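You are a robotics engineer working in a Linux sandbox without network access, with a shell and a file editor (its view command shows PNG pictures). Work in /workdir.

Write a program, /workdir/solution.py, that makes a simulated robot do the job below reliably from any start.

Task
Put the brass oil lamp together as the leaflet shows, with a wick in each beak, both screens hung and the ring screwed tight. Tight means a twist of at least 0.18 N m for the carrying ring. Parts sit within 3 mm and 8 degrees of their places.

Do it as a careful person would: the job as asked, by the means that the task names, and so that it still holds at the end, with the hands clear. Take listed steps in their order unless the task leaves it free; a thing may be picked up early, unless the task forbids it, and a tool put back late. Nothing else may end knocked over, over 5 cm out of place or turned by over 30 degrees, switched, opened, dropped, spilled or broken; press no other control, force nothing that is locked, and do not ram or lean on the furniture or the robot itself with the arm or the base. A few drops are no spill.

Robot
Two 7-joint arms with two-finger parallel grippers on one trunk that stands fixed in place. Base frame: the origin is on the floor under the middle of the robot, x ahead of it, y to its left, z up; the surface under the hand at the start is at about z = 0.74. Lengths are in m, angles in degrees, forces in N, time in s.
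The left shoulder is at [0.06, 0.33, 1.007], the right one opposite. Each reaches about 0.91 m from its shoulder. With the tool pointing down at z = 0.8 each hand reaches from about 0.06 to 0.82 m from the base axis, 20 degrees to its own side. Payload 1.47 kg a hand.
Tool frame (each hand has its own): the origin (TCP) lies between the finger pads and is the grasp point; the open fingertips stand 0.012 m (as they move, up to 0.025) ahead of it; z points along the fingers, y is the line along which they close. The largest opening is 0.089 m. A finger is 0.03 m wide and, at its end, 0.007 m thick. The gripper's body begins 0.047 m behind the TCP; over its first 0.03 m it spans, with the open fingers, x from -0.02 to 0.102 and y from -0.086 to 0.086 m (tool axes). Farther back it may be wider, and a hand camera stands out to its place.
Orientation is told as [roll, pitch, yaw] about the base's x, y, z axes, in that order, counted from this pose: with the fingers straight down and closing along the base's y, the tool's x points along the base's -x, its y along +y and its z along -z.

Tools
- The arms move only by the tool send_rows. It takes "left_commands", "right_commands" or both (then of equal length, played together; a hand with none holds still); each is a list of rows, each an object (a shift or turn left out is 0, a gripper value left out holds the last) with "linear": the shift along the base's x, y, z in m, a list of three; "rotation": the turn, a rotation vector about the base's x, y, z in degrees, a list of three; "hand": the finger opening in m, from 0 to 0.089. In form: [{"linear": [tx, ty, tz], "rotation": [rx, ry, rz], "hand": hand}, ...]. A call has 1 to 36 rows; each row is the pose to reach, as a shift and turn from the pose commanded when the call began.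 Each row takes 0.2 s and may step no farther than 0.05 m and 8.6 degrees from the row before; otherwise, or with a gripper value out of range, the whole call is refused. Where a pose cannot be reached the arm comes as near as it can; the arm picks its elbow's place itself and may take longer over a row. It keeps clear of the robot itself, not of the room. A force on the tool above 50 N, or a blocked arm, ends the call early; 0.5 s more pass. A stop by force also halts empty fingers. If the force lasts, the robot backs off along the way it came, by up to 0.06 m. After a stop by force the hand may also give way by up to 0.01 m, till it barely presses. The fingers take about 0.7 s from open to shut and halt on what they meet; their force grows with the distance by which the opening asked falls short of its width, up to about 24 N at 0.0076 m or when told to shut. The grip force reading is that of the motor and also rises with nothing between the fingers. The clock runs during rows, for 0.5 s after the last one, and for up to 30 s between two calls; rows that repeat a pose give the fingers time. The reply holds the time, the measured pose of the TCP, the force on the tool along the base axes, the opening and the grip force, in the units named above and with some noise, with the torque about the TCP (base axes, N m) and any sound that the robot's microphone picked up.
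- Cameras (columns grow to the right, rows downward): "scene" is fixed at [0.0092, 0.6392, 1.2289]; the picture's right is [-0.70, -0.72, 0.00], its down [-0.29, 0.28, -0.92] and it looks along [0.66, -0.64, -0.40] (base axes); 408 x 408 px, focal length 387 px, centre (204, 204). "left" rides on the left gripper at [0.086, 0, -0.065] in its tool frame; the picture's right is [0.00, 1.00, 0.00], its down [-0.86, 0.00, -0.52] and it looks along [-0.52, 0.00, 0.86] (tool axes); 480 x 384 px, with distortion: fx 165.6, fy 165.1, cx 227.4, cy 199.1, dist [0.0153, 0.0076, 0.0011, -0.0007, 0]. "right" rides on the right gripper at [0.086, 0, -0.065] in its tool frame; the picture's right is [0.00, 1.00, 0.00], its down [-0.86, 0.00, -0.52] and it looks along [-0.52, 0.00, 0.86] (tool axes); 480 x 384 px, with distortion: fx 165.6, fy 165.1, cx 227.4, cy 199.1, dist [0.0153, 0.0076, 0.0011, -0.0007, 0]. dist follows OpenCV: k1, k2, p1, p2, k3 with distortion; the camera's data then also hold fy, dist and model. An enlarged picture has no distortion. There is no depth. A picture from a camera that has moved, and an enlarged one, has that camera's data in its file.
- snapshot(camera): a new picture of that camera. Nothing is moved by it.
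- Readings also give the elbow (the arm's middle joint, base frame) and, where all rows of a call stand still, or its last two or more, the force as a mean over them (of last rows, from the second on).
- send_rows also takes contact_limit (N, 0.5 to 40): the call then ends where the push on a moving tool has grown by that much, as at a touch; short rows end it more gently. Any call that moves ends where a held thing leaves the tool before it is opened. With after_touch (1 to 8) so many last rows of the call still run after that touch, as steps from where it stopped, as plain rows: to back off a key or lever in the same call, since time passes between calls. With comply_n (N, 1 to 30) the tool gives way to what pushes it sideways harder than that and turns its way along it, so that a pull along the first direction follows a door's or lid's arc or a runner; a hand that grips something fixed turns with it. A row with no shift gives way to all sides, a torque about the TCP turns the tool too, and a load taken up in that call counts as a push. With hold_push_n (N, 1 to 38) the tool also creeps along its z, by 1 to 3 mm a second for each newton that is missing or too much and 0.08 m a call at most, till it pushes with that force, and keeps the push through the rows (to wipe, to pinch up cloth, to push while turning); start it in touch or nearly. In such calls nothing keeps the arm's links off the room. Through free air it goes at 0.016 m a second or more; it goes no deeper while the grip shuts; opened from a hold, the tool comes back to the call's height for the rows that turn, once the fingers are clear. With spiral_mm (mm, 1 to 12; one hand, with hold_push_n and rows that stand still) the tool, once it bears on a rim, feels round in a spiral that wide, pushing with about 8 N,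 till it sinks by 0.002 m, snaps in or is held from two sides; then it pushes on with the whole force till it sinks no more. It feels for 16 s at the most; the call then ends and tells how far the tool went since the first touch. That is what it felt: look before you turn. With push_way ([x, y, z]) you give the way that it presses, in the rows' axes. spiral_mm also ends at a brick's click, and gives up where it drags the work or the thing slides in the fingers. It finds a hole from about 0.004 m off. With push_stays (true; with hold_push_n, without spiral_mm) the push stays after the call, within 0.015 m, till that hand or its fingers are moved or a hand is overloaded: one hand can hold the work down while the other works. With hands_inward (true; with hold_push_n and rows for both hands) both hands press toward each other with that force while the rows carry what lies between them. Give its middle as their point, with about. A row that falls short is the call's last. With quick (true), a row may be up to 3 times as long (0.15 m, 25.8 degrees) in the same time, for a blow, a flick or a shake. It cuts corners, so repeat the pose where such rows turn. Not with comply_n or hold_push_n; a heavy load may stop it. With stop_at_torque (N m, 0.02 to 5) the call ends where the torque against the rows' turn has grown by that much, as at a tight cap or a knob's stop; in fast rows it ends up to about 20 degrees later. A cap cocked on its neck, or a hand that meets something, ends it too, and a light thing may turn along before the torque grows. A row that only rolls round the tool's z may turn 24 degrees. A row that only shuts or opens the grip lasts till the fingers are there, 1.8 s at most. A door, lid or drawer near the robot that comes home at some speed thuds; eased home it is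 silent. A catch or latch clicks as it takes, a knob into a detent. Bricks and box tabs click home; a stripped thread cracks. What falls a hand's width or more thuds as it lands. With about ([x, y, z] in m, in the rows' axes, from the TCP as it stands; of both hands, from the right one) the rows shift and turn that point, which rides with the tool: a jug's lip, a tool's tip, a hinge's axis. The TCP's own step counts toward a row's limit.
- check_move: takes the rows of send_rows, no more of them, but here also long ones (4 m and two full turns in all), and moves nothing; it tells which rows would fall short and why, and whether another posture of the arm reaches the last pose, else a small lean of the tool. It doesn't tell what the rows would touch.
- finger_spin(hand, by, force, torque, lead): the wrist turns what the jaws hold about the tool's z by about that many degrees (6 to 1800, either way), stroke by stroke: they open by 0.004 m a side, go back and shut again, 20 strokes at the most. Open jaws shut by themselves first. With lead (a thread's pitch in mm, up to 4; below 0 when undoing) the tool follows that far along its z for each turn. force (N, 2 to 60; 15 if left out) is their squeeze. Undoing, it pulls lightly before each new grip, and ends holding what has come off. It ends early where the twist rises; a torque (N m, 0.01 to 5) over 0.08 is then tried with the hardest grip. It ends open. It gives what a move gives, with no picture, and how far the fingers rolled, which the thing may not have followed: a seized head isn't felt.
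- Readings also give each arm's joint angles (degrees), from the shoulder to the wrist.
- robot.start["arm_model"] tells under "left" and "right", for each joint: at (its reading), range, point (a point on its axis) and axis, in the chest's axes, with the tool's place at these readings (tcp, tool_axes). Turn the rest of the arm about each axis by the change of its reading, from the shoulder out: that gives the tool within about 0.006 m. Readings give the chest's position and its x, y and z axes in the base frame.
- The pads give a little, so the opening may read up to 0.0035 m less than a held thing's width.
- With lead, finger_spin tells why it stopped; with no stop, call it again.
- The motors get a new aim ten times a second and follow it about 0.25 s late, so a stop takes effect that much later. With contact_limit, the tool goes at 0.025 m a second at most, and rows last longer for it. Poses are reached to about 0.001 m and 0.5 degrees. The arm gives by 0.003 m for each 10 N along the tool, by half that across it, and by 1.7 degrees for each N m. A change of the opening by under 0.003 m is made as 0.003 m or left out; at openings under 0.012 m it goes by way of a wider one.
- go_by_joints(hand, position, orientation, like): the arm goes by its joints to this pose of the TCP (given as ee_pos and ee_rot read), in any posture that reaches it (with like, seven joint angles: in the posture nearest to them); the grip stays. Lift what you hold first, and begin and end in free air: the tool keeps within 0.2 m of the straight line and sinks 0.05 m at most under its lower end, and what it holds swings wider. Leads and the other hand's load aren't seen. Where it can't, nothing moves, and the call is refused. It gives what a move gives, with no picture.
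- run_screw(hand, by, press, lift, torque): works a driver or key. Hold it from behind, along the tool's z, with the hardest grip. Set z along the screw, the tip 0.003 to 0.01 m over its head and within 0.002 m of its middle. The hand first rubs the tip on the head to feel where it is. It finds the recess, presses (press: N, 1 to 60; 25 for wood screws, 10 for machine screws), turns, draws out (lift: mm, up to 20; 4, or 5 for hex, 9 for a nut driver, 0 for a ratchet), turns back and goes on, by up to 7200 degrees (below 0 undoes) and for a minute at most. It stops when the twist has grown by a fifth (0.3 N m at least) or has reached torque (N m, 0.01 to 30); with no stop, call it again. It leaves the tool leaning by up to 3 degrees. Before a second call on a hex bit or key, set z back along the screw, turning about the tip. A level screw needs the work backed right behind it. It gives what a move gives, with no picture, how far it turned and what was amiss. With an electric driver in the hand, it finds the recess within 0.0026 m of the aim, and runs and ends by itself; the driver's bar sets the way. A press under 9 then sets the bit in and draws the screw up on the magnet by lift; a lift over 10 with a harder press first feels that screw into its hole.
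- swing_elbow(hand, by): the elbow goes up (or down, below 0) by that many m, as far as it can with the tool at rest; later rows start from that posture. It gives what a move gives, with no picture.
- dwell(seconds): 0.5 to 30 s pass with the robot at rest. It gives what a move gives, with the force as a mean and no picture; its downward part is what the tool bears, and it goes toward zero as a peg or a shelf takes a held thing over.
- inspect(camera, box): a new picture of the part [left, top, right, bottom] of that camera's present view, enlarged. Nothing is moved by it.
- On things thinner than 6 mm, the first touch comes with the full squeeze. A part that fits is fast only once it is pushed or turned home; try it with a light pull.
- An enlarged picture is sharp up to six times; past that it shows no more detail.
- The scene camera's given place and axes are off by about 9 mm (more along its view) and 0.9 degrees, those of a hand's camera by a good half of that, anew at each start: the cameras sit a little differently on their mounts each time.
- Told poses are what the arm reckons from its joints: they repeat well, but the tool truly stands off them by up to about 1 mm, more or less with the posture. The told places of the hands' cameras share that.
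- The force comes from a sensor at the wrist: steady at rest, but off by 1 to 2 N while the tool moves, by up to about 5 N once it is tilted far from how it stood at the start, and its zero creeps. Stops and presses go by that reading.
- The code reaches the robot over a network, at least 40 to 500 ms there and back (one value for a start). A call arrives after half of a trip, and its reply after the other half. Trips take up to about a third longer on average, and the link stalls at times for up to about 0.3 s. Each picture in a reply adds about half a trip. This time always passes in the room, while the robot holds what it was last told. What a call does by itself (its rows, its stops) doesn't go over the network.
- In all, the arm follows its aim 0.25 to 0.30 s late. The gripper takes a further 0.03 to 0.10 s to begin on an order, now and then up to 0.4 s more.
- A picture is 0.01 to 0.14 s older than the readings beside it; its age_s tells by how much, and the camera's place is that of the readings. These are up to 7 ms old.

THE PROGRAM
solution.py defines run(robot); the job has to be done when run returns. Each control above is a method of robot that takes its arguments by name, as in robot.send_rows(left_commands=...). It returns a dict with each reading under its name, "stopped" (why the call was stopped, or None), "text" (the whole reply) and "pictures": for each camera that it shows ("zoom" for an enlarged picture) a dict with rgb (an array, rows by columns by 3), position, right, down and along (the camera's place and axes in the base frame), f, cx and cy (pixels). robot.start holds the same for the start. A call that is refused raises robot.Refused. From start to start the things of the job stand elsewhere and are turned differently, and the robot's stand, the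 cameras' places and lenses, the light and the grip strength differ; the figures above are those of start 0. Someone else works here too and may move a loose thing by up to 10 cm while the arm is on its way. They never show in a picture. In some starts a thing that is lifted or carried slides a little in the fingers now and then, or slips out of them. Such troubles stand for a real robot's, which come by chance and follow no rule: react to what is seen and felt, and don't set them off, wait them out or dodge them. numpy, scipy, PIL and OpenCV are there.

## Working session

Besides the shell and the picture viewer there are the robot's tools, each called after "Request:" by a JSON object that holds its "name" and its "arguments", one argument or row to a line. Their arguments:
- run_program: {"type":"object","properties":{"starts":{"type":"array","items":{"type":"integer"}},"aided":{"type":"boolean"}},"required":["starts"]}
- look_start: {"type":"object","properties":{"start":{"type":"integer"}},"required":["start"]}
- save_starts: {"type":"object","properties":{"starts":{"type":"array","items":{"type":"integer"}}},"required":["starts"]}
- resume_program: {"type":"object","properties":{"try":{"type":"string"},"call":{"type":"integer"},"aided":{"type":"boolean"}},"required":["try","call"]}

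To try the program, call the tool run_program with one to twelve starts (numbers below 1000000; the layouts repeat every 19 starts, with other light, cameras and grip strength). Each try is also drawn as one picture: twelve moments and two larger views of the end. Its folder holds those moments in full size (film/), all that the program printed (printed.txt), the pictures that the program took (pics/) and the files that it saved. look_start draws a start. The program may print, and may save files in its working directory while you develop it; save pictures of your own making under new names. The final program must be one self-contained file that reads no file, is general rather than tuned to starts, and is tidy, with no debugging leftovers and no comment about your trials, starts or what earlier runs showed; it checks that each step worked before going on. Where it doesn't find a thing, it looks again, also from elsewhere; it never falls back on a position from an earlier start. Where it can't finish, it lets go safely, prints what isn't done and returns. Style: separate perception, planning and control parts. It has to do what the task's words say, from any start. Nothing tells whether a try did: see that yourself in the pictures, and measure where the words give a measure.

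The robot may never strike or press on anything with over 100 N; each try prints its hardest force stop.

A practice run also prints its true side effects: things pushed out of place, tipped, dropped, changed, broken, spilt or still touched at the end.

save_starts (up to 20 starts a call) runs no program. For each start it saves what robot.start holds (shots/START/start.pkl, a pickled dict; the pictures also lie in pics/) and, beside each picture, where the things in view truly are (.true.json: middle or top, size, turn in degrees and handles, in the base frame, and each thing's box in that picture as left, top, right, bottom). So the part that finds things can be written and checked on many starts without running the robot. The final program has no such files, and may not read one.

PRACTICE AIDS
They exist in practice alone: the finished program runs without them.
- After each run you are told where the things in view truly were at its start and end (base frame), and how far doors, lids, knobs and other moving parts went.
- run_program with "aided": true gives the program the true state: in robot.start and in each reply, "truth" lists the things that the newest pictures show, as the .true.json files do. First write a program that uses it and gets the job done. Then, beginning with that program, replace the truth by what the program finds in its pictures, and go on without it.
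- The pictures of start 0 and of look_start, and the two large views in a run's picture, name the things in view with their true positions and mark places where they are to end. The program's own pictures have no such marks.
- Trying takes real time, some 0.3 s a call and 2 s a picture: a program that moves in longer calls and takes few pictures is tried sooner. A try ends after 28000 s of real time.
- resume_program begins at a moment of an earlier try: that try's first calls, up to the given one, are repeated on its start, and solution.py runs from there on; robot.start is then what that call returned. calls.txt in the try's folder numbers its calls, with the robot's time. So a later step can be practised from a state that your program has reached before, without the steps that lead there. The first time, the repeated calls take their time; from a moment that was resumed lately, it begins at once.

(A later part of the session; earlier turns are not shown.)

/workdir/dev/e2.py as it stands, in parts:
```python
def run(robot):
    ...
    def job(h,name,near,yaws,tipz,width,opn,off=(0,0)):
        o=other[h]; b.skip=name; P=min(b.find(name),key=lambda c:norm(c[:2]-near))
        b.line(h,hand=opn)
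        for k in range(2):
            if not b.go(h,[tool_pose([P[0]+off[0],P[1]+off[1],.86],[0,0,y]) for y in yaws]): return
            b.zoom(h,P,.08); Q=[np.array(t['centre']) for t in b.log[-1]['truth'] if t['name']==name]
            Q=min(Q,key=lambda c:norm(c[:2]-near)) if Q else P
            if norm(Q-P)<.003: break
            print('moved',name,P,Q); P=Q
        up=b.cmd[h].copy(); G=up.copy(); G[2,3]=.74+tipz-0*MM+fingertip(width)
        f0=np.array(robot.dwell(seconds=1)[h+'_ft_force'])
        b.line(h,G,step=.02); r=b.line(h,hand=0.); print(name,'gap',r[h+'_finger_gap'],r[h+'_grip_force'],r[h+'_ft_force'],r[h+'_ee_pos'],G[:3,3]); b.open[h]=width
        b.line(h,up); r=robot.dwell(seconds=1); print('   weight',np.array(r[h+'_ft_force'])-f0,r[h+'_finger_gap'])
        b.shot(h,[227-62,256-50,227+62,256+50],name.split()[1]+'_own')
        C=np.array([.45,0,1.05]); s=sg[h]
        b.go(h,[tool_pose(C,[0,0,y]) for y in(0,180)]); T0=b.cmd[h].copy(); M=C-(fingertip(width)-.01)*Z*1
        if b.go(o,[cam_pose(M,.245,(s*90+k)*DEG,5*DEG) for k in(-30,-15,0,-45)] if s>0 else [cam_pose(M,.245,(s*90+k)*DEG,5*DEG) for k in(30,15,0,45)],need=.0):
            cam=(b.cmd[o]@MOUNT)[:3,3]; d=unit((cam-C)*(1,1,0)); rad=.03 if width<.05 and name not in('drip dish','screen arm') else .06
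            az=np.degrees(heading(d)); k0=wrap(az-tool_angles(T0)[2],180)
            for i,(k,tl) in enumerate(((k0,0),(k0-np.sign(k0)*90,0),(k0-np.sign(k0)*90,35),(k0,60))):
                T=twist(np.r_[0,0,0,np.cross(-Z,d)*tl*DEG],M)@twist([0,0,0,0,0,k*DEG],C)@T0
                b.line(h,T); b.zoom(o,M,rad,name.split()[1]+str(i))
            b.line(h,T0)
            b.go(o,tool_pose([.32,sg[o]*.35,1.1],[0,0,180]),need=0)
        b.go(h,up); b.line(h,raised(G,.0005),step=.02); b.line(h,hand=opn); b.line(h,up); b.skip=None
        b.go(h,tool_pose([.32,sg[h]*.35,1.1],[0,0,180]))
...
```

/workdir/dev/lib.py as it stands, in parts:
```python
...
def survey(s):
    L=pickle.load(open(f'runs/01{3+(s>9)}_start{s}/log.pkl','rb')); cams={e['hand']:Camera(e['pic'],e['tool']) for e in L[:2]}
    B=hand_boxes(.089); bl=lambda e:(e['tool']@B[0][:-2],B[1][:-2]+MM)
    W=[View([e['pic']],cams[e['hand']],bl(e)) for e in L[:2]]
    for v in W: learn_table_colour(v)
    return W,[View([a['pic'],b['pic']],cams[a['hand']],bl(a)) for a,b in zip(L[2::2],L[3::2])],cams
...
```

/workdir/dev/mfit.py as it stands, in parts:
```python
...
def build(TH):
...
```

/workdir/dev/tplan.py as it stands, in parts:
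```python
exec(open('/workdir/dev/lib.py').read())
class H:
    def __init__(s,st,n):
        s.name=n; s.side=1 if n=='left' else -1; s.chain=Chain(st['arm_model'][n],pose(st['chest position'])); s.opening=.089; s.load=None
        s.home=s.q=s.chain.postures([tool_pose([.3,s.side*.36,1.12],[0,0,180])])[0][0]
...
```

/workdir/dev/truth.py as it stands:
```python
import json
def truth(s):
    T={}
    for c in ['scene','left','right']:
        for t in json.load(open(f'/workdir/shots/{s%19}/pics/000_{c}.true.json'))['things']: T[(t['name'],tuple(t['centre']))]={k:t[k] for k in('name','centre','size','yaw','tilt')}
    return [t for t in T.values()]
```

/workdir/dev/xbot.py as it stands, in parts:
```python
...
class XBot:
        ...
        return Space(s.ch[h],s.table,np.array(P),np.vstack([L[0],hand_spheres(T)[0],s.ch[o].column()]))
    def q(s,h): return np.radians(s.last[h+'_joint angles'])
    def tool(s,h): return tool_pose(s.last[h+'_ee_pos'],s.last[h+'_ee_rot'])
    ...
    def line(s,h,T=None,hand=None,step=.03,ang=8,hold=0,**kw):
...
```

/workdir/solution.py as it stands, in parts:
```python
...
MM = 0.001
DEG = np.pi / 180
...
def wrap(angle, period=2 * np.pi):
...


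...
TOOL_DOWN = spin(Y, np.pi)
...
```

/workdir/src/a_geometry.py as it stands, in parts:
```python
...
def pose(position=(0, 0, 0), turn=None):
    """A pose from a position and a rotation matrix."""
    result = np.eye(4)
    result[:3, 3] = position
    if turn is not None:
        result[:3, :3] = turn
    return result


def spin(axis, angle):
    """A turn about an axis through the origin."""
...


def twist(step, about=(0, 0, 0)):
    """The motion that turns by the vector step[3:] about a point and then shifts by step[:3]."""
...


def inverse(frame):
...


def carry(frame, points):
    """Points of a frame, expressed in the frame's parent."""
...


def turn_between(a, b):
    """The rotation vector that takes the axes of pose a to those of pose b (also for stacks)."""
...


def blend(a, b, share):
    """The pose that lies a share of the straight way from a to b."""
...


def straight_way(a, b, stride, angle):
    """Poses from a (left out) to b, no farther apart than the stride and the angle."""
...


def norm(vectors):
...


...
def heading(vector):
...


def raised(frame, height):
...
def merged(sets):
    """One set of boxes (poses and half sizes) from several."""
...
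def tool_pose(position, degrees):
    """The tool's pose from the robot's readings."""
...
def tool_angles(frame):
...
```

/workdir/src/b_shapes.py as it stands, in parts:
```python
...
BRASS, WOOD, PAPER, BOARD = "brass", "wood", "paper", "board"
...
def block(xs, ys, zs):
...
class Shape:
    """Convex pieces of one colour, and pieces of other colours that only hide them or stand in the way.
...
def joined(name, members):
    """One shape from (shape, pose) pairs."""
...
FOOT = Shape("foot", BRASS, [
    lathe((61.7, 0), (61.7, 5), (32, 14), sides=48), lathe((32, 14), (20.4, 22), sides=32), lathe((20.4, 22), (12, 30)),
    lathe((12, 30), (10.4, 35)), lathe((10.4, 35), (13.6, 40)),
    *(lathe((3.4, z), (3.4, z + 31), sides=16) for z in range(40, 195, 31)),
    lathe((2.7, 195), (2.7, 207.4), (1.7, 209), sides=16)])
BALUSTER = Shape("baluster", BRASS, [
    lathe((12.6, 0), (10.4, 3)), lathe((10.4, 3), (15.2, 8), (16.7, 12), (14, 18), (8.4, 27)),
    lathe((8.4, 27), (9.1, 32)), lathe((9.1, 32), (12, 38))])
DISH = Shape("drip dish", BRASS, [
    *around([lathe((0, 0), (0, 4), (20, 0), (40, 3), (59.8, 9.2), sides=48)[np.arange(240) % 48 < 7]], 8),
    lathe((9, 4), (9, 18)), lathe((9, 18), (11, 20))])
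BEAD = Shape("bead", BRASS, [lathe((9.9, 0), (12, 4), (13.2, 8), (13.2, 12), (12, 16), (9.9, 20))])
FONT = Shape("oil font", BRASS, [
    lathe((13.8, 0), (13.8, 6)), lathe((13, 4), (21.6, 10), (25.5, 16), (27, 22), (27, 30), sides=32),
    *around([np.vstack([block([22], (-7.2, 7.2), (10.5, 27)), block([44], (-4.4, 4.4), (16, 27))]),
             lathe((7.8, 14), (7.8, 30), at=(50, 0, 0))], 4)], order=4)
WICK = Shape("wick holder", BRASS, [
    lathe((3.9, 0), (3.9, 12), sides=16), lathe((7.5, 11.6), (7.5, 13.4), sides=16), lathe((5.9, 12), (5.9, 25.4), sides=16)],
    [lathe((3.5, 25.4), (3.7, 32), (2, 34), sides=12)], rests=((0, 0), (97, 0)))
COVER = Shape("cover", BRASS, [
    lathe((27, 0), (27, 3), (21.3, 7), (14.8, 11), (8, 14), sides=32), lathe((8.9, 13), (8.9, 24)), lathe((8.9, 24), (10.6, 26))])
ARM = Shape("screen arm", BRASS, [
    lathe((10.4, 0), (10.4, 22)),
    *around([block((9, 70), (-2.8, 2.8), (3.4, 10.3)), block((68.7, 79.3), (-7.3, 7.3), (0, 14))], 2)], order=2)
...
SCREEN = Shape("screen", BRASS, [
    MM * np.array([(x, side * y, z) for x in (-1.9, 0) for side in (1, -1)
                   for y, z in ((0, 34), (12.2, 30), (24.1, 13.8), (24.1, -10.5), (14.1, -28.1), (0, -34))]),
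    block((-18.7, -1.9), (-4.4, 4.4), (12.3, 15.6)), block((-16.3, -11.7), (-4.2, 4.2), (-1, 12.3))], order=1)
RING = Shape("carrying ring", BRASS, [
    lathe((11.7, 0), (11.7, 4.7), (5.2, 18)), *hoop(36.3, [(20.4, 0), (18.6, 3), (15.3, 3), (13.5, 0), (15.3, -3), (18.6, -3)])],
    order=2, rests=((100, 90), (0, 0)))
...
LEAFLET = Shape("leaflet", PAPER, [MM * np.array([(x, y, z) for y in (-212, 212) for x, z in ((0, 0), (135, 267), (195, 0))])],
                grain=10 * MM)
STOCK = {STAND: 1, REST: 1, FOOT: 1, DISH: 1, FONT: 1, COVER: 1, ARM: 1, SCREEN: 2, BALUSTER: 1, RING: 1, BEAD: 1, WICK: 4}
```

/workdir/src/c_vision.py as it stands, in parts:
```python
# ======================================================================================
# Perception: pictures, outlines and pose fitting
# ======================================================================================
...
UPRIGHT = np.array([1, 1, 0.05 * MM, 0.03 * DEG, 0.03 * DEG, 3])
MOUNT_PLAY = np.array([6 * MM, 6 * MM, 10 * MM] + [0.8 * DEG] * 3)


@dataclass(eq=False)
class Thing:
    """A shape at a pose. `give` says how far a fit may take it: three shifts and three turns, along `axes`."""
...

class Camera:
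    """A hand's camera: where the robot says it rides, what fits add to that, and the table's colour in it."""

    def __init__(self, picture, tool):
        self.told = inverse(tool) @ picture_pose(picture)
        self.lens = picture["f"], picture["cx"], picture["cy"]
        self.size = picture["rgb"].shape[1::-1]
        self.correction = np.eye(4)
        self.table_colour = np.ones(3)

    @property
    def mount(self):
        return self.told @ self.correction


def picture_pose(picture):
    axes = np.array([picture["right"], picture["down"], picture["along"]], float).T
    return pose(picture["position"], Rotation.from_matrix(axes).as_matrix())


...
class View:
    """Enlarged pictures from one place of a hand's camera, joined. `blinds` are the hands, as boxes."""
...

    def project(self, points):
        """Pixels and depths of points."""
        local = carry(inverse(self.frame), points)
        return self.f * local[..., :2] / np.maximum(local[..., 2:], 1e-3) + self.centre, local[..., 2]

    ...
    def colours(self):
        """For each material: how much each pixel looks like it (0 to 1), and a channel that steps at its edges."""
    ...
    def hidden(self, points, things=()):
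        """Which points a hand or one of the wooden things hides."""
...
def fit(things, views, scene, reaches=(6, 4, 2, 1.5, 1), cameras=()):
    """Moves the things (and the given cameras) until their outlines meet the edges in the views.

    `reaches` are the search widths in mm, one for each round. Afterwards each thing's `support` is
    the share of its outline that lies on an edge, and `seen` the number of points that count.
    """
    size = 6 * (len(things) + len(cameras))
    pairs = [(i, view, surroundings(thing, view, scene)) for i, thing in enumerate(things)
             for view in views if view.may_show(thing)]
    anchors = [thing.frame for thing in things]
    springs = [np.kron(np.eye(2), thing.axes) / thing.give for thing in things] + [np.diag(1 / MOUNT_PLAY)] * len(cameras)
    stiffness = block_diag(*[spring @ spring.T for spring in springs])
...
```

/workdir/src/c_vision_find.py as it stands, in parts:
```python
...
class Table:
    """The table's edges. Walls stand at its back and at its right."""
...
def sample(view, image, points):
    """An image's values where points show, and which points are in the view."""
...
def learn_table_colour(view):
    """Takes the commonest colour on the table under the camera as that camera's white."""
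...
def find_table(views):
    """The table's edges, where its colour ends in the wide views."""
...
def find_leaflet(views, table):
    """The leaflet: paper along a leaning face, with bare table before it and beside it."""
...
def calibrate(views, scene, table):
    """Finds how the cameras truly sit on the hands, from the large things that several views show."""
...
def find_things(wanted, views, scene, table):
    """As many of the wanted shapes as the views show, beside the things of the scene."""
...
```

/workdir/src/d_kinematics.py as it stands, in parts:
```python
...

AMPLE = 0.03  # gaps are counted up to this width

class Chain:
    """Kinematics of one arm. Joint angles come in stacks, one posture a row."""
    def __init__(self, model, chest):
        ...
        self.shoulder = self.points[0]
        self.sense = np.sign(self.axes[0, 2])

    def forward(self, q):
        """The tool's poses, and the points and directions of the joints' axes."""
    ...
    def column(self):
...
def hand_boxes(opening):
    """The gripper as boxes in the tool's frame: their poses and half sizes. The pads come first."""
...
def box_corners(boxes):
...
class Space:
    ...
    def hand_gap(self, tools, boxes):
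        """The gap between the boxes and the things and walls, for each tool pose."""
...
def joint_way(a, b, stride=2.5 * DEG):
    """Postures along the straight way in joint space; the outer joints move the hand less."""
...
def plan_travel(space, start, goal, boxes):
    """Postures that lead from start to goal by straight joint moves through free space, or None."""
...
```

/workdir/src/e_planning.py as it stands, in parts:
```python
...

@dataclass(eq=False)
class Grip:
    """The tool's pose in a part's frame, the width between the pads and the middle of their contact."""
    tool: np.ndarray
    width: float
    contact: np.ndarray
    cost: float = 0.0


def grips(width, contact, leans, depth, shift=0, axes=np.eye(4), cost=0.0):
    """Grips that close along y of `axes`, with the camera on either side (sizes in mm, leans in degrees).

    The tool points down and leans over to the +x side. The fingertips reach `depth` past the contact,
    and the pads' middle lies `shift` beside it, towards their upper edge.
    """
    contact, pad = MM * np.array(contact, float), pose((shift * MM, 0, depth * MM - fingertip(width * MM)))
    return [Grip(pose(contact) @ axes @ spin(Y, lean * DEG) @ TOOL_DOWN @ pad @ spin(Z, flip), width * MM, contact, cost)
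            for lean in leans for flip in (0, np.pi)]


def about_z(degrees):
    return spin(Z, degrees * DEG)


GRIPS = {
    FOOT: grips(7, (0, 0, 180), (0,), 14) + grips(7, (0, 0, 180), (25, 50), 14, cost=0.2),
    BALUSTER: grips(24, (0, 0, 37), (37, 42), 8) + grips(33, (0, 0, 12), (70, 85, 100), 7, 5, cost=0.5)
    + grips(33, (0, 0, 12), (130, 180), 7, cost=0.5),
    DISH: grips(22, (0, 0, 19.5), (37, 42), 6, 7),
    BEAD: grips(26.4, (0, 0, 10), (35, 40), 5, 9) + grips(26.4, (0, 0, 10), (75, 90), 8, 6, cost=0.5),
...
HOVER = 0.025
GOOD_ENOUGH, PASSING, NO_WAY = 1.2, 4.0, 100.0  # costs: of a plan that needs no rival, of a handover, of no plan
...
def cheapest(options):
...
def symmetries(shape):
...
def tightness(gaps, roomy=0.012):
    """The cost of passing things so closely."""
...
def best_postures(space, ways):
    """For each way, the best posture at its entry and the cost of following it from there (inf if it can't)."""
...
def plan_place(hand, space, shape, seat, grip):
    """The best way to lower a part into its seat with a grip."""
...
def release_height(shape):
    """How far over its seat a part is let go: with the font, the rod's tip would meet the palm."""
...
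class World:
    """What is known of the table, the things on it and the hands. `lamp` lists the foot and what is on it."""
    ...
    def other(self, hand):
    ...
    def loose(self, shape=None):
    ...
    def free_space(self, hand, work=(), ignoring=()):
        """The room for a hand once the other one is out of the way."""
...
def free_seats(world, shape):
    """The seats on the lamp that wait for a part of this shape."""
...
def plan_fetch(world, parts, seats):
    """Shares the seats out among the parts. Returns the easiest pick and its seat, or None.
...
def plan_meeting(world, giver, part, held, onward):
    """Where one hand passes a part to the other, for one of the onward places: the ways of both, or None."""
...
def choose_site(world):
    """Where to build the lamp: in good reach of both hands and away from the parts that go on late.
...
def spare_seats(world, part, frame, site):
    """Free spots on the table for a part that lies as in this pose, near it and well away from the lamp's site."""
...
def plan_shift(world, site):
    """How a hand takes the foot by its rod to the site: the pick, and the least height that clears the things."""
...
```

View /workdir/start0/pics/000_scene.png

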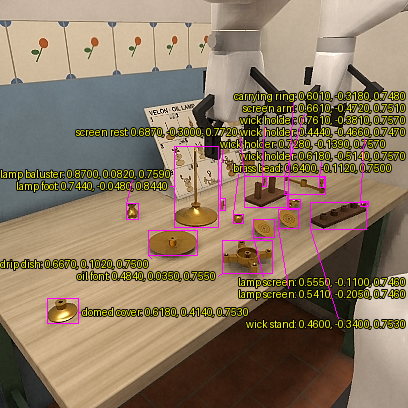

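```bash
cd /workdir && python3 - <<'EOF'
import re
p='src/c_vision.py'; s=open(p).read()
old=s[s.index('class Camera:'):s.index('def picture_pose')]
new='''@dataclass(eq=False)
class Camera:
    """A hand's camera: where the robot says it rides, what fits add to that, and the table's colour in it."""
    told: np.ndarray
    lens: tuple
    size: np.ndarray
    correction: np.ndarray = field(default_factory=pose)
    play: np.ndarray = field(default_factory=MOUNT_PLAY.copy)
    table_colour: np.ndarray = None

    @classmethod
    def of(cls, picture, tool):
        return cls(inverse(tool) @ picture_pose(picture), (picture["f"], picture["cx"], picture["cy"]),
                   np.array(picture["rgb"].shape[1::-1]))

    def window(self, tool, points):
        """The part of the camera's field, of the same format, that shows the points from this tool pose."""
        local = carry(inverse(tool @ self.told @ self.correction), points)
        pixels = np.clip(self.lens[0] * local[:, :2] / np.maximum(local[:, 2:], 0.01) + self.lens[1:], 0, self.size)
        low, high = pixels.min(axis=0), pixels.max(axis=0)
        size = self.size / 96 * np.clip(np.ceil(96 * np.max((high - low) / self.size)), 16, 96)
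        corner = np.clip((low + high - size) // 2, 0, self.size - size)
        return np.r_[corner, corner + size]


'''
s=s.replace(old,new)
s=s.replace('''MOUNT_PLAY = np.array([6 * MM, 6 * MM, 10 * MM] + [0.8 * DEG] * 3)
''','''MOUNT_PLAY = np.array([6 * MM, 6 * MM, 10 * MM] + [0.8 * DEG] * 3)
ARM_PLAY = np.array([1.5 * MM] * 3 + [0.15 * DEG] * 3)
''')
s=s.replace("[np.diag(1 / MOUNT_PLAY)] * len(cameras)","[np.diag(1 / c.play) for c in cameras]")
s=s.replace('''    def project(self, points):
        """Pixels and depths''','''    def loosen(self):
        """Gives the view a camera of its own, which a fit may shift by what the two arms disagree."""
        self.told, self.camera = self.frame, replace(self.camera, correction=np.eye(4), play=ARM_PLAY)
        return self.camera

    def project(self, points):
        """Pixels and depths''')
open(p,'w').write(s)
p='dev/lib.py'; s=open(p).read(); s=s.replace("Camera(e['pic'],e['tool'])","Camera.of(e['pic'],e['tool'])"); open(p,'w').write(s)
EOF
cat > src/c_vision_track.py <<'EOF'


# ======================================================================================
# Perception: keeping track of known things
# ======================================================================================

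ON_TABLE = np.array([4 * MM, 4 * MM, 0.05 * MM, 0.03 * DEG, 0.03 * DEG, 8 * DEG])
IN_HAND = np.array([1.5 * MM, 0.2 * MM, 1.5 * MM, 0.15 * DEG, 0.4 * DEG, 0.15 * DEG])
SLIPPED = np.array([6 * MM, 0.5 * MM, 6 * MM, 3 * DEG, 15 * DEG, 3 * DEG])


def settle(thing):
    """Sets a thing that all but touches the table onto it, and gives a lying round one its standard roll."""
    if not thing.shape.order and thing.frame[2, 2] < 0.99:
        thing.frame = thing.frame @ spin(Z, heading(thing.frame[2, :2]))
    sunk = TABLE_TOP - carry(thing.frame, thing.shape.vertices)[:, 2].min()
    if abs(sunk) < 3 * MM:
        thing.frame = raised(thing.frame, sunk)


def visible_fill(thing, views, scene):
    """How much of a thing's inside has its colour where nothing is known to hide it, or None if all is hidden."""
    points, values = carry(thing.frame, thing.shape.core), []
    for view in views:
        likeness, shown = sample(view, view.colours[thing.shape.colour][0], points)
        values += list(likeness[shown & ~view.hidden(points, [other for other in scene if other.shape.colour == WOOD and other is not thing])])
    return np.mean(values) if len(values) > 8 else None


def confirm(part, views, scene):
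    """Refines the place of a part on the table. Returns whether the views show it there."""
    trial = Thing(part.shape, part.frame, ON_TABLE)
    others = [thing for thing in scene if thing is not part]
    fit([trial], views, others, (5, 3, 2, 1.5, 1))
    if (visible_fill(trial, views, others) or 0) < 0.6 or (trial.support < 0.45 and trial.seen > 20):
        return False
    part.frame = trial.frame
    return True


def lamp_bodies(lamp):
    """The lamp as one or two things that can turn about its rod, each with its members."""
    lower = [part for part in lamp if part.shape not in (ARM, SCREEN, RING)]
    upper = [part for part in lamp if part.shape in (ARM, SCREEN)]
    bodies = []
    for members in filter(None, (lower, upper)):
        base = pose(lamp[0].frame[:3, 3])
        shape = joined("lamp", [(part.shape, inverse(base) @ part.frame) for part in members])
        turns = any(part.shape.order for part in members)
        bodies.append((Thing(shape, base, ON_TABLE * (0.5, 0.5, 1, 1, 1, turns or 0.001)), members))
    return bodies


def locate_work(lamp, load, tool, views, scene):
    """Refines the poses of the lamp and of a held part, in the reckoning of the arm that took the first view.

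    Returns the held part as fitted.
    """
    bodies, cameras = lamp_bodies(lamp), [view.loosen() for view in views[1:]]
    bases = [body.frame for body, _ in bodies]
    others = [thing for thing in scene if thing not in lamp and thing is not load]
    held = Thing(load.shape, load.frame, IN_HAND, tool[:3, :3])
    things = [held] + [body for body, _ in bodies]
    fit(things, views, others + things, (6, 4, 3, 2, 1.5, 1, 1), cameras)
    for (body, members), base in zip(bodies, bases):
        shift = body.frame @ inverse(base)
        shift = twist(np.r_[body.frame[:2, 3] - base[:2, 3], 0, 0, 0, heading(shift[:2, 0])], base[:3, 3])
        for part in members:
            part.frame = shift @ part.frame
    return held
EOF
cat >> src/e_planning.py <<'EOF'


def seated_tool(hand, seat):
    """The tool's pose that brings its load into a seat with the least turn."""
    part = hand.load
    if part.shape.order and part.shape is not RING:
        frames = seat.frame @ symmetries(part.shape)
        return frames[np.argmin(norm(turn_between(part.frame, frames)))] @ hand.grip.tool
    turn = Rotation.align_vectors(seat.frame[:3, 2], part.frame[:3, 2])[0].as_matrix()
    return pose(seat.frame[:3, 3], turn @ part.frame[:3, :3]) @ hand.grip.tool


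def plan_stop(hand, space, tools, extras):
    """The best posture for waiting with open fingers at one of these tool poses, or None."""
    postures, costs = best_postures(space, np.array(tools)[:, None])
    costs += extras + tightness(space.hand_gap(np.array(tools), hand_boxes(FULL_OPENING)) - 0.01)
    return postures[np.argmin(costs)] if np.isfinite(costs).any() else None


def plan_home(world, hand, site):
    """Where a hand waits, out of the other one's way, with its camera on the lamp's site."""
    options = list(itertools.product((0.31, 0.35), (0.38, 0.34, 0.30), (15, 5, -5)))
    tools = []
    for x, y, tilt in options:
        place = np.array([x, hand.side * y, world.table.top + 0.37])
        tools.append(pose(place) @ spin(Z, heading(site - place)) @ spin(Y, -tilt * DEG) @ TOOL_DOWN)
    return plan_stop(hand, world.space(hand), tools, np.array(options) @ (2, -6, -0.02))


def plan_lookout(world, hand, eye, yaw, dip):
    """The posture that puts a hand's camera at or near a point, looking this way, or None."""
    options = list(itertools.product((0, 10, 20), (0, 0.04, 0.08)))
    mount, tools = hand.camera.told, []
    for turn, back in options:
        frame = spin(Z, hand.side * (yaw + turn) * DEG) @ spin(Y, dip * DEG - np.arcsin(mount[2, 2])) @ TOOL_DOWN
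        tools.append(pose(eye - back * X - carry(frame, mount[:3, 3])) @ frame)
    return plan_stop(hand, world.space(hand), tools, np.array(options) @ (0.06, 15))


def lookouts(table, hand, shift):
    """Where a hand's camera surveys its half of the table from: places, yaws and dips (degrees)."""
    middle = np.array([table.front, table.right + (0.86 if hand.side > 0 else 0.38), table.top + 0.385])
    return [(middle + (x + shift[0], hand.side * (y + shift[1]), 0), yaw, dip)
            for x, y, yaw, dip in ((0.02, 0, 0, 58), (0.14, -0.07, 10, 50), (0.47, -0.03, 170, 66), (0.30, 0.03, 180, 59))]
EOF
sed -i 's/^AMPLE = 0.03  # gaps are counted up to this width/AMPLE = 0.03  # gaps are counted up to this width\nFULL_OPENING = 0.089/' src/d_kinematics.py
cat > src/f_control.py <<'EOF'


# ======================================================================================
# Control: the hands
# ======================================================================================

MOST_ROWS = 36


class Mishap(Exception):
    """A step has not worked out."""


class Hand:
    """An arm with its gripper and its camera. Both hands share one dict of the newest readings."""

    def __init__(self, robot, name, readings):
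        self.robot, self.name, self.readings = robot, name, readings
        self.side = 1 if name == "left" else -1
        chest = pose(readings["chest position"], Rotation.from_matrix(np.transpose(readings["chest axes"])).as_matrix())
        self.chain = Chain(readings["arm_model"][name], chest)
        self.camera = Camera.of(readings["pictures"][name], self.tool)
        self.home = self.q
        self.load = self.grip = None

    def read(self, key):
        return np.array(self.readings[f"{self.name}_{key}"], float)

    @property
    def tool(self):
        return tool_pose(self.read("ee_pos"), self.read("ee_rot"))

    @property
    def q(self):
        return np.radians(self.read("joint angles"))

    @property
    def opening(self):
        return float(np.clip(self.read("finger_gap"), 0, FULL_OPENING))

    @property
    def boxes(self):
        """The gripper and its load as boxes in the tool's frame."""
        load = [(inverse(self.grip.tool) @ self.load.shape.boxes[0], self.load.shape.boxes[1])] if self.load else []
        return merged([hand_boxes(self.opening)] + load)

    def call(self, control, **arguments):
        """Runs one of the robot's controls and keeps track of the load. Returns why it stopped early, or None."""
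        try:
            self.readings.update(control(**arguments))
        except self.robot.Refused as refusal:
            raise Mishap(f"the {self.name} arm refused a move ({refusal})") from None
        if self.load:
            self.load.frame = self.tool @ inverse(self.grip.tool)
            if self.opening < 0.4 * self.grip.width:
                name, self.load = self.load.shape.name, None
                raise Mishap(f"the {name} slipped out of the fingers")
        return self.readings["stopped"]

    def send(self, rows, **options):
        return self.call(self.robot.send_rows, **{f"{self.name}_commands": rows}, **options)

    def follow(self, way, **options):
        """Takes the tool through poses, one a row. Returns why it stopped early, or None."""
        for first in range(0, len(way), MOST_ROWS):
            start = self.tool
            rows = [{"linear": (frame - start)[:3, 3].tolist(), "rotation": np.degrees(turn_between(start, frame)).tolist()}
                    for frame in way[first:first + MOST_ROWS]]
            if stopped := self.send(rows, **options):
                return stopped
        return None

    def move(self, *goals, stride=0.015):
        """Takes the tool through free air, straight from goal to goal."""
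        way = [frame for a, b in zip((self.tool, *goals), goals) for frame in straight_way(a, b, stride, 5 * DEG)]
        if self.follow(way) or norm((self.tool - goals[-1])[:3, 3]) > 5 * MM:
            raise Mishap(f"the {self.name} hand did not get where it was sent")

    def feel(self, legs, limit):
        """Takes the tool along (goal, stride) legs until it meets something. Returns whether it did."""
        starts = [self.tool] + [goal for goal, _ in legs]
        way = [frame for start, (goal, stride) in zip(starts, legs) for frame in straight_way(start, goal, stride, 2 * DEG)]
        return bool(self.follow(way, contact_limit=limit))

    def swing(self, posture):
        """Goes straight through joint space, in legs that keep the tool near a straight line."""
        way = joint_way(self.q, posture)
        tools = self.chain.forward(way)[0]
        places = tools[:, :3, 3]
        stray = norm(places - np.linspace(places[0], places[-1], len(places))).max()
        if stray > 0.12 or places[:, 2].min() < places[[0, -1], 2].min() - 0.03:
            self.swing(way[len(way) // 2])
            self.swing(posture)
        elif self.call(self.robot.go_by_joints, hand=self.name, position=places[-1].tolist(),
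                       orientation=tool_angles(tools[-1]).tolist(), like=np.degrees(posture).tolist()):
            raise Mishap(f"the {self.name} arm was stopped on its way")

    def open(self, opening):
        """Lets go of any load and sets the fingers this far apart."""
        opening, self.load = min(float(opening), FULL_OPENING), None
        if abs(opening - self.opening) > 2 * MM:
            self.send([{"hand": opening}])

    def grasp(self, part, grip):
        """Shuts the fingers on a part and checks that they hold it as meant."""
        self.send([{"hand": 0.0}])
        if not max(grip.width - 5 * MM, 0.4 * grip.width) < self.opening < grip.width + 4 * MM:
            raise Mishap(f"the fingers did not get hold of the {part.shape.name}")
        self.load, tool = part, inverse(part.frame) @ self.tool
        self.grip = replace(grip, tool=tool @ pose(carry(inverse(tool), grip.contact) * Y))

    def picture(self, window):
        self.call(self.robot.inspect, camera=self.name, box=[int(edge) for edge in window])
        return self.readings["pictures"]["zoom"]
EOF
cat > src/g_job.py <<'EOF'


# ======================================================================================
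# The job: moving about and looking
# ======================================================================================

SURVEY_WINDOWS = ((32, 70, 232, 230), (222, 70, 422, 230))


def travel(world, hand, posture):
    route = None if posture is None else plan_travel(world.space(hand), hand.q, posture, hand.boxes)
    if route is None:
        raise Mishap(f"the {hand.name} arm has no free way")
    for goal in route:
        hand.swing(goal)


def park(world, hand):
    if norm((hand.tool - hand.chain.forward(hand.home)[0][0])[:3]).max() > 0.02:
        travel(world, hand, hand.home)
    hand.open(FULL_OPENING)


def approach(world, reach):
    """Takes an empty hand to the entry of a piece of work, with its fingers set for it."""
    hand = reach.hand
    hand.open(min(hand.opening, reach.opening))
    travel(world, hand, reach.posture)
    hand.open(reach.opening)


def view_through(world, hand, windows):
    pictures = [hand.picture(window) for window in windows]
    blinds = []
    for each in world.hands:
        poses, halves = hand_boxes(each.opening)
        blinds.append([column[:-2 if each is hand else None] for column in (each.tool @ poses, halves + MM)])
    return View(pictures, hand.camera, merged(blinds))


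def look(world, hand, things, margin=0.012):
    """An enlarged view of the things."""
    corners = [carry(thing.frame, box_corners((thing.shape.boxes[0], thing.shape.boxes[1] + margin))) for thing in things]
    return view_through(world, hand, [hand.camera.window(hand.tool, np.vstack(corners))])


def survey(world, shift=(0, 0)):
    """Views of the whole table from both hands."""
    views = []
    for hand in world.hands:
        park(world, world.other(hand))
        hand.open(FULL_OPENING)
        for lookout in lookouts(world.table, hand, shift):
            posture = plan_lookout(world, hand, *lookout)
            if posture is not None:
                travel(world, hand, posture)
                views.append(view_through(world, hand, SURVEY_WINDOWS))
    return views


def first_look(hands):
    """Finds the table and the things on it, and how the cameras sit."""
    table = Table(0.2, 0.9, min(-0.55, hands[1].read("elbow")[1] - 0.12), 0.7)
    unseen = Thing(UNSEEN, pose((0.3, 0, table.top)))
    world, wide = World(table, hands, [unseen]), []
    for hand in hands:
        hand.move(raised(hand.tool, max(table.top + 0.35 - hand.tool[2, 3], 0)), stride=0.03)
    for hand in hands:
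        tools = [tool_pose((0.4, hand.side * 0.25, table.top + 0.38), (0, 0, hand.side * yaw)) for yaw in (0, 10, 20)]
        travel(world, hand, plan_stop(hand, world.space(hand), tools, np.arange(3)))
        wide.append(view_through(world, hand, [(0, 0, *hand.camera.size)]))
        learn_table_colour(wide[-1])
    world.table = find_table(wide)
    world.things.append(find_leaflet(wide, world.table))
    for hand in hands:
        hand.home = plan_home(world, hand, np.array([0.5, 0, table.top]))
    views = survey(world)
    scene = [find_leaflet(wide + views, world.table)]
    calibrate(views, scene, world.table)
    things = find_things(missing(scene), views, scene, world.table)
    fit(things, views, things + scene, (2, 1.5, 1, 1), [hand.camera for hand in hands])
    for thing in things:
        settle(thing)
    world.things = things + [find_leaflet(wide + views, world.table)]
    world.lamp = world.loose(FOOT)
    return world


def missing(things):
    shapes = [thing.shape for thing in things]
    return [shape for shape, count in STOCK.items() for _ in range(count - shapes.count(shape))]


def take_stock(world):
    """Looks the table over again, from other places too, for the things that are not where they were."""
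    views = []
    for shift in ((0, 0), (0.07, 0.08), (-0.05, -0.1)):
        views += survey(world, shift)
        for thing in world.loose():
            if thing.shape is not LEAFLET and not confirm(thing, views, world.things):
                world.things.remove(thing)
        for thing in find_things(missing(world.things), views, world.things, world.table):
            settle(thing)
            world.things.append(thing)
        if not missing(world.things):
            return


# ======================================================================================
# The job: handling parts
# ======================================================================================


def pick(world, reach):
    """Takes a part off the table, after a last look at it; the hand stays down."""
    hand, part = reach.hand, reach.target
    park(world, world.other(hand))
    approach(world, reach)
    planned = part.frame
    if not confirm(part, [look(world, hand, [part])], world.things):
        raise Mishap(f"the {part.shape.name} is not where it was")
    way = part.frame @ inverse(planned) @ reach.way
    try:
        hand.move(way[0])
        near = blend(way[-1], way[0], 0.06)
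        if hand.feel([(near, 5 * MM), (way[-1], 1.5 * MM)], 4):
            if norm((hand.tool - way[-1])[:3, 3]) > 3 * MM:
                raise Mishap(f"the hand met something over the {part.shape.name}")
            hand.move(raised(hand.tool, 1.5 * MM))
        hand.grasp(part, reach.grip)
    except Mishap:
        hand.open(reach.opening)
        hand.move(way[0])
        raise
    return way[0]


def pass_over(world, giver, seat):
    """Hands a held part to the other hand, in a grip with which that one can seat it. Returns whether it could."""
    part, taker = giver.load, world.other(giver)
    space = world.free_space(taker, world.lamp, [part])
    onward = [plan_place(taker, space, part.shape, seat, grip) for grip in GRIPS[part.shape]]
    meeting = plan_meeting(world, giver, part, giver.grip, onward)
    if meeting is None:
        return False
    giving, taking = meeting
    travel(world, giver, giving.posture)
    planned = giving.way[0] @ inverse(giver.grip.tool)
    approach(world, taking)
    views = [look(world, hand, [part]) for hand in (taker, giver)]
    held = locate_work([], part, giver.tool, views, world.things)
    way = held.frame @ inverse(planned) @ taking.way
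    taker.move(way[0], way[1])
    if taker.feel([(way[-1], 3 * MM)], 4):
        taker.move(way[0])
        raise Mishap("the hands met")
    part.frame = held.frame
    taker.grasp(part, taking.grip)
    giver.open(giving.opening)
    giver.move(giver.tool @ inverse(giving.way[0]) @ giving.way[-1])
    park(world, giver)
    return True


def align(world, hand, seat, height):
    """Measures a held part and its seat from both hands, and brings it this high over the seat."""
    part = hand.load
    things = [part, Thing(part.shape, raised(seat.frame, max(seat.depth - part.shape.height - 0.01, 0)))]
    things += [seat.host] * (seat.host.shape is not FOOT)
    views = [look(world, each, things) for each in (hand, world.other(hand))]
    held = locate_work(world.lamp, part, hand.tool, views, world.things)
    hand.grip = replace(hand.grip, tool=inverse(held.frame) @ hand.tool)
    part.frame = held.frame
    goal = seated_tool(hand, seat)
    hand.move(raised(goal, max(hand.tool[2, 3] - goal[2, 3], height)), raised(goal, height), stride=5 * MM)
    return goal


def insert(world, hand, place):
    """Lowers a held part into its seat, lets it go and draws back."""
    part, seat = hand.load, place.target
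    travel(world, hand, place.posture)
    for _ in range(3):
        align(world, hand, seat, seat.depth + 10 * MM)
        goal = align(world, hand, seat, seat.depth + 4 * MM)
        end = release_height(part.shape) or -2 * MM
        legs = [(raised(goal, max(seat.depth - 9 * MM, 3 * MM)), 1.2 * MM), (raised(goal, 3 * MM), 5 * MM), (raised(goal, end), MM)]
        hand.feel(legs, 6)
        if hand.tool[2, 3] - goal[2, 3] < max(end, 0) + 2.5 * MM:
            break
        hand.move(raised(hand.tool, goal[2, 3] + seat.depth + HOVER - hand.tool[2, 3]), stride=5 * MM)
    else:
        raise Mishap(f"the {part.shape.name} does not go into its seat")
    frame = goal @ inverse(hand.grip.tool)
    hand.open(place.opening)
    part.frame = frame
    world.lamp.append(part)
    hand.move(raised(goal, seat.depth + HOVER))


def screw_on(world, hand, place):
    """Sets the held ring on the rod's thread and turns it until it is tight."""
    ring, seat = hand.load, place.target
    travel(world, hand, np.r_[place.posture[:6], -175 * DEG * hand.chain.roll_sense])
    align(world, hand, seat, seat.depth + 10 * MM)
    goal = align(world, hand, seat, seat.depth + 4 * MM)
    hand.feel([(goal, MM)], 3)
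    for stroke in range(16):
        for half in range(2):
            stopped = hand.send([{"rotation": [0, 0, -5.0 * (i + 1)]} for i in range(36)], hold_push_n=4, stop_at_torque=0.3)
            if stopped:
                break
        if stopped:
            break
        grip = hand.grip
        hand.open(0.058)
        hand.send([{"rotation": [0, 0, 20.0 * (i + 1)]} for i in range(18)])
        hand.grasp(ring, grip)
    hand.open(0.04)
    hand.move(raised(hand.tool, 0.06))
    world.lamp.append(ring)


def mount(world, shape):
    """Fetches a part of this shape and puts it on the lamp."""
    plan = plan_fetch(world, world.loose(shape), free_seats(world, shape))
    if plan is None:
        raise Mishap(f"no hand can get the {shape.name} to its seat")
    reach, seat = plan
    hand = reach.hand
    hand.move(pick(world, reach), stride=0.01)
    place = plan_place(hand, world.space(hand, work=world.lamp), shape, seat, hand.grip)
    if (place is None or place.cost > PASSING) and pass_over(world, hand, seat):
        hand = world.other(hand)
        place = plan_place(hand, world.space(hand, work=world.lamp), shape, seat, hand.grip)
    if place is None:
        raise Mishap(f"the {shape.name} is not held in a way to seat it")
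    (screw_on if shape is RING else insert)(world, hand, place)


def set_down(world, hand, seats):
    """Puts a held part on the table."""
    part = hand.load
    place = cheapest(plan_place(hand, world.space(hand), part.shape, seat, hand.grip) for seat in seats)
    if place is None:
        raise Mishap(f"there is no room for the {part.shape.name}")
    travel(world, hand, place.posture)
    goal = seated_tool(hand, place.target)
    hand.feel([(raised(goal, 5 * MM), 5 * MM), (raised(goal, -3 * MM), MM)], 3)
    hand.open(place.opening)
    settle(part)
    hand.move(raised(goal, 0.085))


def make_room(world):
    """Brings the foot to a site that both hands reach well, and clears that first."""
    site, blocking = choose_site(world)
    for hand in world.hands:
        hand.home = plan_home(world, hand, site)
    for part in blocking:
        seats = spare_seats(world, part, part.frame, site)
        reach, seat = plan_fetch(world, [part], seats)
        reach.hand.move(pick(world, reach), stride=0.01)
        set_down(world, reach.hand, [seat])
    foot = world.lamp[0]
    if norm(site - foot.frame[:3, 3]) > MM:
        reach, lift = plan_shift(world, site)
        hand = reach.hand
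        pick(world, reach)
        goal = pose(site - foot.frame[:3, 3]) @ hand.tool
        hand.move(raised(hand.tool, lift + 4 * MM), stride=4 * MM)
        hand.move(raised(goal, lift + 4 * MM), stride=0.012)
        hand.feel([(raised(goal, 8 * MM), 4 * MM), (raised(goal, -3 * MM), MM)], 8)
        hand.open(reach.opening)
        foot.frame = pose((*foot.frame[:2, 3], world.table.top))
        hand.move(raised(goal, 0.085))


ORDER = (BALUSTER, DISH, BEAD, FONT, WICK, WICK, WICK, WICK, COVER, ARM, SCREEN, SCREEN, RING)


def run(robot):
    readings = dict(robot.start)
    world = first_look([Hand(robot, name, readings) for name in ("left", "right")])
    make_room(world)
    for shape in ORDER:
        for attempt in range(3):
            try:
                mount(world, shape)
                break
            except Mishap as mishap:
                print(mishap)
                if any(hand.load for hand in world.hands) or attempt == 2:
                    return
                take_stock(world)
    for hand in world.hands:
        park(world, hand)
EOF
python3 - <<'EOF'
p='/workdir/src/b_shapes.py'; s=open(p).read()
s=s.replace('''STOCK = {''','''UNSEEN = Shape("room of things not yet seen", None, [block((0, 600), (-800, 700), (195, 215))], grain=20 * MM)
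STOCK = {''')
open(p,'w').write(s)
EOF
python3 - <<'EOF'
exec(open('/workdir/dev/lib.py').read())
st=pickle.load(open('shots/0/start.pkl','rb')); print(st.keys()); print(st['pictures']['left'].keys())
for n in ('left','right'):
    c=Chain(st['arm_model'][n],pose(st['chest position'])); print(n,c.axes[6],c.tool[:3,2],np.degrees(c.low),np.degrees(c.high))
EOF
```

```text
dict_keys(['stopped', 'text', 'time', 'left_ee_pos', 'left_ee_rot', 'left_ft_force', 'left_wrist_torque', 'left_finger_gap', 'left_grip_force', 'left_joint angles', 'left_elbow', 'right_ee_pos', 'right_ee_rot', 'right_ft_force', 'right_wrist_torque', 'right_finger_gap', 'right_grip_force', 'right_joint angles', 'right_elbow', 'chest position', 'chest axes', 'pictures', 'arm_model'])
dict_keys(['position', 'right', 'down', 'along', 'f', 'cx', 'cy', 'fy', 'dist', 'model', 'age_s', 'rgb'])
left [-0.  0.  1.] [ 0. -0. -1.] [-175. -116. -175.   -3. -175.  -95. -175.] [175. 118. 175. 181. 175. 178. 175.]
right [-0. -0. -1.] [-0. -0. -1.] [-175. -116. -175.   -3. -175.  -95. -175.] [175. 118. 175. 181. 175. 178. 175.]
```

```bash
cd /workdir && wc -l src/*.py && grep -n "UNSEEN\|FULL_OPENING =" src/*.py | head; cat dev/truth.py; tail -5 runs/014_start10/calls.txt; ls runs/014_start10
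```

```text
  106 src/a_geometry.py
  125 src/b_shapes.py
  293 src/c_vision.py
  289 src/c_vision_find.py
   70 src/c_vision_track.py
  268 src/d_kinematics.py
  418 src/e_planning.py
  114 src/f_control.py
  297 src/g_job.py
 1980 total
src/b_shapes.py:124:UNSEEN = Shape("room of things not yet seen", None, [block((0, 600), (-800, 700), (195, 215))], grain=20 * MM)
src/d_kinematics.py:7:FULL_OPENING = 0.089
src/g_job.py:64:    unseen = Thing(UNSEEN, pose((0.3, 0, table.top)))
import json
def truth(s):
    T={}
    for c in ['scene','left','right']:
        for t in json.load(open(f'/workdir/shots/{s%19}/pics/000_{c}.true.json'))['things']: T[(t['name'],tuple(t['centre']))]={k:t[k] for k in('name','centre','size','yaw','tilt')}
    return [t for t in T.values()]
29 30.3 s inspect
30 32.2 s go_by_joints
31 32.5 s inspect
32 32.9 s inspect
33 34.6 s go_by_joints
calls.txt
film
film.png
log.pkl
pics
printed.txt
solution.py
```

```bash
cd /workdir && python3 - <<'EOF'
p='src/d_kinematics.py'; s=open(p).read()
s=s.replace("        self.sense = np.sign(self.axes[0, 2])\n","        self.sense, self.roll_sense = np.sign(self.axes[0, 2]), np.sign(self.axes[6] @ self.tool[:3, 2])\n")
open(p,'w').write(s)
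p='src/g_job.py'; s=open(p).read()
a=s.index('def screw_on'); b=s.index('def mount(')
s=s[:a]+'''def screw_on(world, hand, place):
    """Sets the held ring on the rod's thread and turns it until it is tight."""
    ring, seat = hand.load, place.target
    travel(world, hand, np.r_[place.posture[:6], -90 * DEG * hand.chain.roll_sense])
    align(world, hand, seat, seat.depth + 10 * MM)
    goal = align(world, hand, seat, seat.depth + 4 * MM)
    hand.feel([(goal, MM)], 3)
    for stroke in range(30):
        if hand.send([{"rotation": [0, 0, -5.0 * (i + 1)]} for i in range(36)], hold_push_n=4, stop_at_torque=0.3):
            break
        grip = hand.grip
        hand.open(0.058)
        hand.send([{"rotation": [0, 0, 20.0 * (i + 1)]} for i in range(9)])
        hand.grasp(ring, grip)
    hand.open(0.04)
    hand.move(raised(hand.tool, 0.06))
    world.lamp.append(ring)


'''+s[b:]
open(p,'w').write(s)
EOF
cat > dev/wrap.py <<'EOF'


# ---------------- development logging (not part of the final program) ----------------
import pickle as _pickle, time as _time, traceback as _traceback
np.set_printoptions(precision=1, suppress=True, linewidth=250)
_LOG, _TXT, _N, _TRUTH = [], open("log.txt", "w"), [0], {}
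def _say(*a):
    print(*a, file=_TXT, flush=True)
_call = Hand.call
def _logged_call(self, control, **k):
    _N[0] += 1
    before = self.tool
    try:
        return _call(self, control, **k)
    finally:
        r, name = self.readings, "zoom" if "camera" in k else "joints" if "like" in k else "rows" if any("commands" in x for x in k) else "other"
        if name == "zoom": extra = k["box"]
        elif name == "joints": extra = f"dq {np.degrees(self.q) - k['like']}" if abs(np.degrees(self.q) - k["like"]).max() > 4 else ""
        else: extra = " ".join(f"{a}={len(b) if 'commands' in a else b}" for a, b in k.items()).replace(self.name + "_commands", "n")
        if name != "zoom":
            extra = f"{extra} P{self.tool[:3, 3] * 1000} F{self.read('ft_force')} T{self.read('wrist_torque') * 100} g{self.opening * 1000:.1f}"
        _say(f"  {_N[0]} t{r['time']:.0f} {self.name[0]} {name} {extra} {'STOP ' + str(r['stopped'])[:150] if r['stopped'] else ''}")
        t = r.get("text", "")
        for line in t.split("\n"):
            if ("sound" in line.lower() or "short" in line.lower() or "heard" in line.lower()) and name != "zoom": _say("     >>", line[:200])
Hand.call = _logged_call
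def _view(v): return dict(rgb=cv2.imencode(".png", v.rgb)[1], told=v.told, f=v.f, centre=v.centre, size=v.size, blinds=v.blinds, camera=dict(vars(v.camera)))
def _things(ts): return [(t.shape.name, t.frame.copy()) for t in ts]
_view_through = view_through
def view_through(world, hand, windows):
    v = _view_through(world, hand, windows); v.truth = hand.readings.get("truth"); v.n = _N[0]; _W[:] = [world]
    _VIEWS[_N[0]] = dict(_view(v), truth=v.truth, hand=hand.name, tool=hand.tool, things=_things(world.things), gap=hand.opening)
    return v
_W, _VIEWS = [], {}
def _delta(a, b, axes=np.eye(3), at=(0, 0, 0)): return f"d{(carry(b, at) - carry(a, at)) @ axes * 1000} r{np.degrees(turn_between(a, b)) @ axes}"
_confirm = confirm
def confirm(part, views, scene):
    before, rec = part.frame, dict(kind="confirm", views=[v.n for v in views], scene=_things(scene), part=scene.index(part))
    ok = _confirm(part, views, scene)
    if len(views) < 3 or not ok: _say(f"CONFIRM {part.shape.name} {ok} {_delta(before, part.frame, at=part.shape.middle)}")
    _LOG.append(dict(rec, ok=ok, after=part.frame)); return ok
_locate_work = locate_work
def locate_work(lamp, load, tool, views, scene):
    rec = dict(kind="locate", views=[v.n for v in views], scene=_things(scene), lamp=[scene.index(t) for t in lamp], part=scene.index(load), tool=tool)
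    before = [t.frame for t in lamp]
    held = _locate_work(lamp, load, tool, views, scene)
    _say(f"LOCATE#{len(_LOG)} {load.shape.name} {_delta(load.frame, held.frame, tool[:3, :3], load.shape.middle)} sup {held.support:.2f}/{held.seen}",
         *[f"| {t.shape.name.split()[-1]} {_delta(b, t.frame)}" for t, b in zip(lamp, before) if t.shape in (FOOT, ARM)], f"| cam {views[-1].camera.correction[:3, 3] * 1000}")
    _LOG.append(dict(rec, held=held.frame, after=_things(scene), corr=[v.frame for v in views])); return held
def _announce(name):
    f = globals()[name]
    def g(*a, **k):
        t0 = _time.process_time()
        def tell(x):
            if isinstance(x, Reach): return f"<{x.hand.name} grip {[i for s in GRIPS for i, g in enumerate(GRIPS[s]) if g is x.grip]} cost {x.cost:.1f} at {x.way[-1][:3, 3] * 1000} z{x.way[-1][:3, 2]}>"
            return x.name if isinstance(x, (Shape, Hand)) else x.shape.name if isinstance(x, Thing) else ""
        _say(name.upper(), *filter(None, map(tell, a)))
        try:
            return f(*a, **k)
        except Mishap as e:
            _say("MISHAP in", name, e); raise
    globals()[name] = g
for _name in "first_look take_stock make_room mount pick pass_over insert screw_on set_down".split():
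    if _name in globals(): _announce(_name)
_run = run
def run(robot):
    t0 = _time.process_time()
    try:
        _run(robot)
    except Exception:
        _say(_traceback.format_exc()); print(_traceback.format_exc()[-900:])
    finally:
        w = _W[0] if _W else None
        _say("END cpu", round(_time.process_time() - t0), "calls", _N[0])
        _pickle.dump(dict(log=_LOG, views=_VIEWS, things=w and _things(w.things), table=w and vars(w.table)), open("log.pkl", "wb"))
EOF
cat > build.sh <<'EOF'
#!/bin/bash
# build.sh [dev [extra.py]]
cd /workdir
if [ "$1" = dev ]; then cat $(ls src/*.py | LC_ALL=C sort) $2 dev/wrap.py > solution.py; else cat $(ls src/*.py | LC_ALL=C sort) > solution.py; fi
python3 -m py_compile solution.py && wc -l solution.py; rm -rf __pycache__
EOF
chmod +x build.sh; ./build.sh dev; python3 -m pyflakes solution.py 2>&1 | head
```

```text
2051 solution.py
python3.13: No module named pyflakes
```

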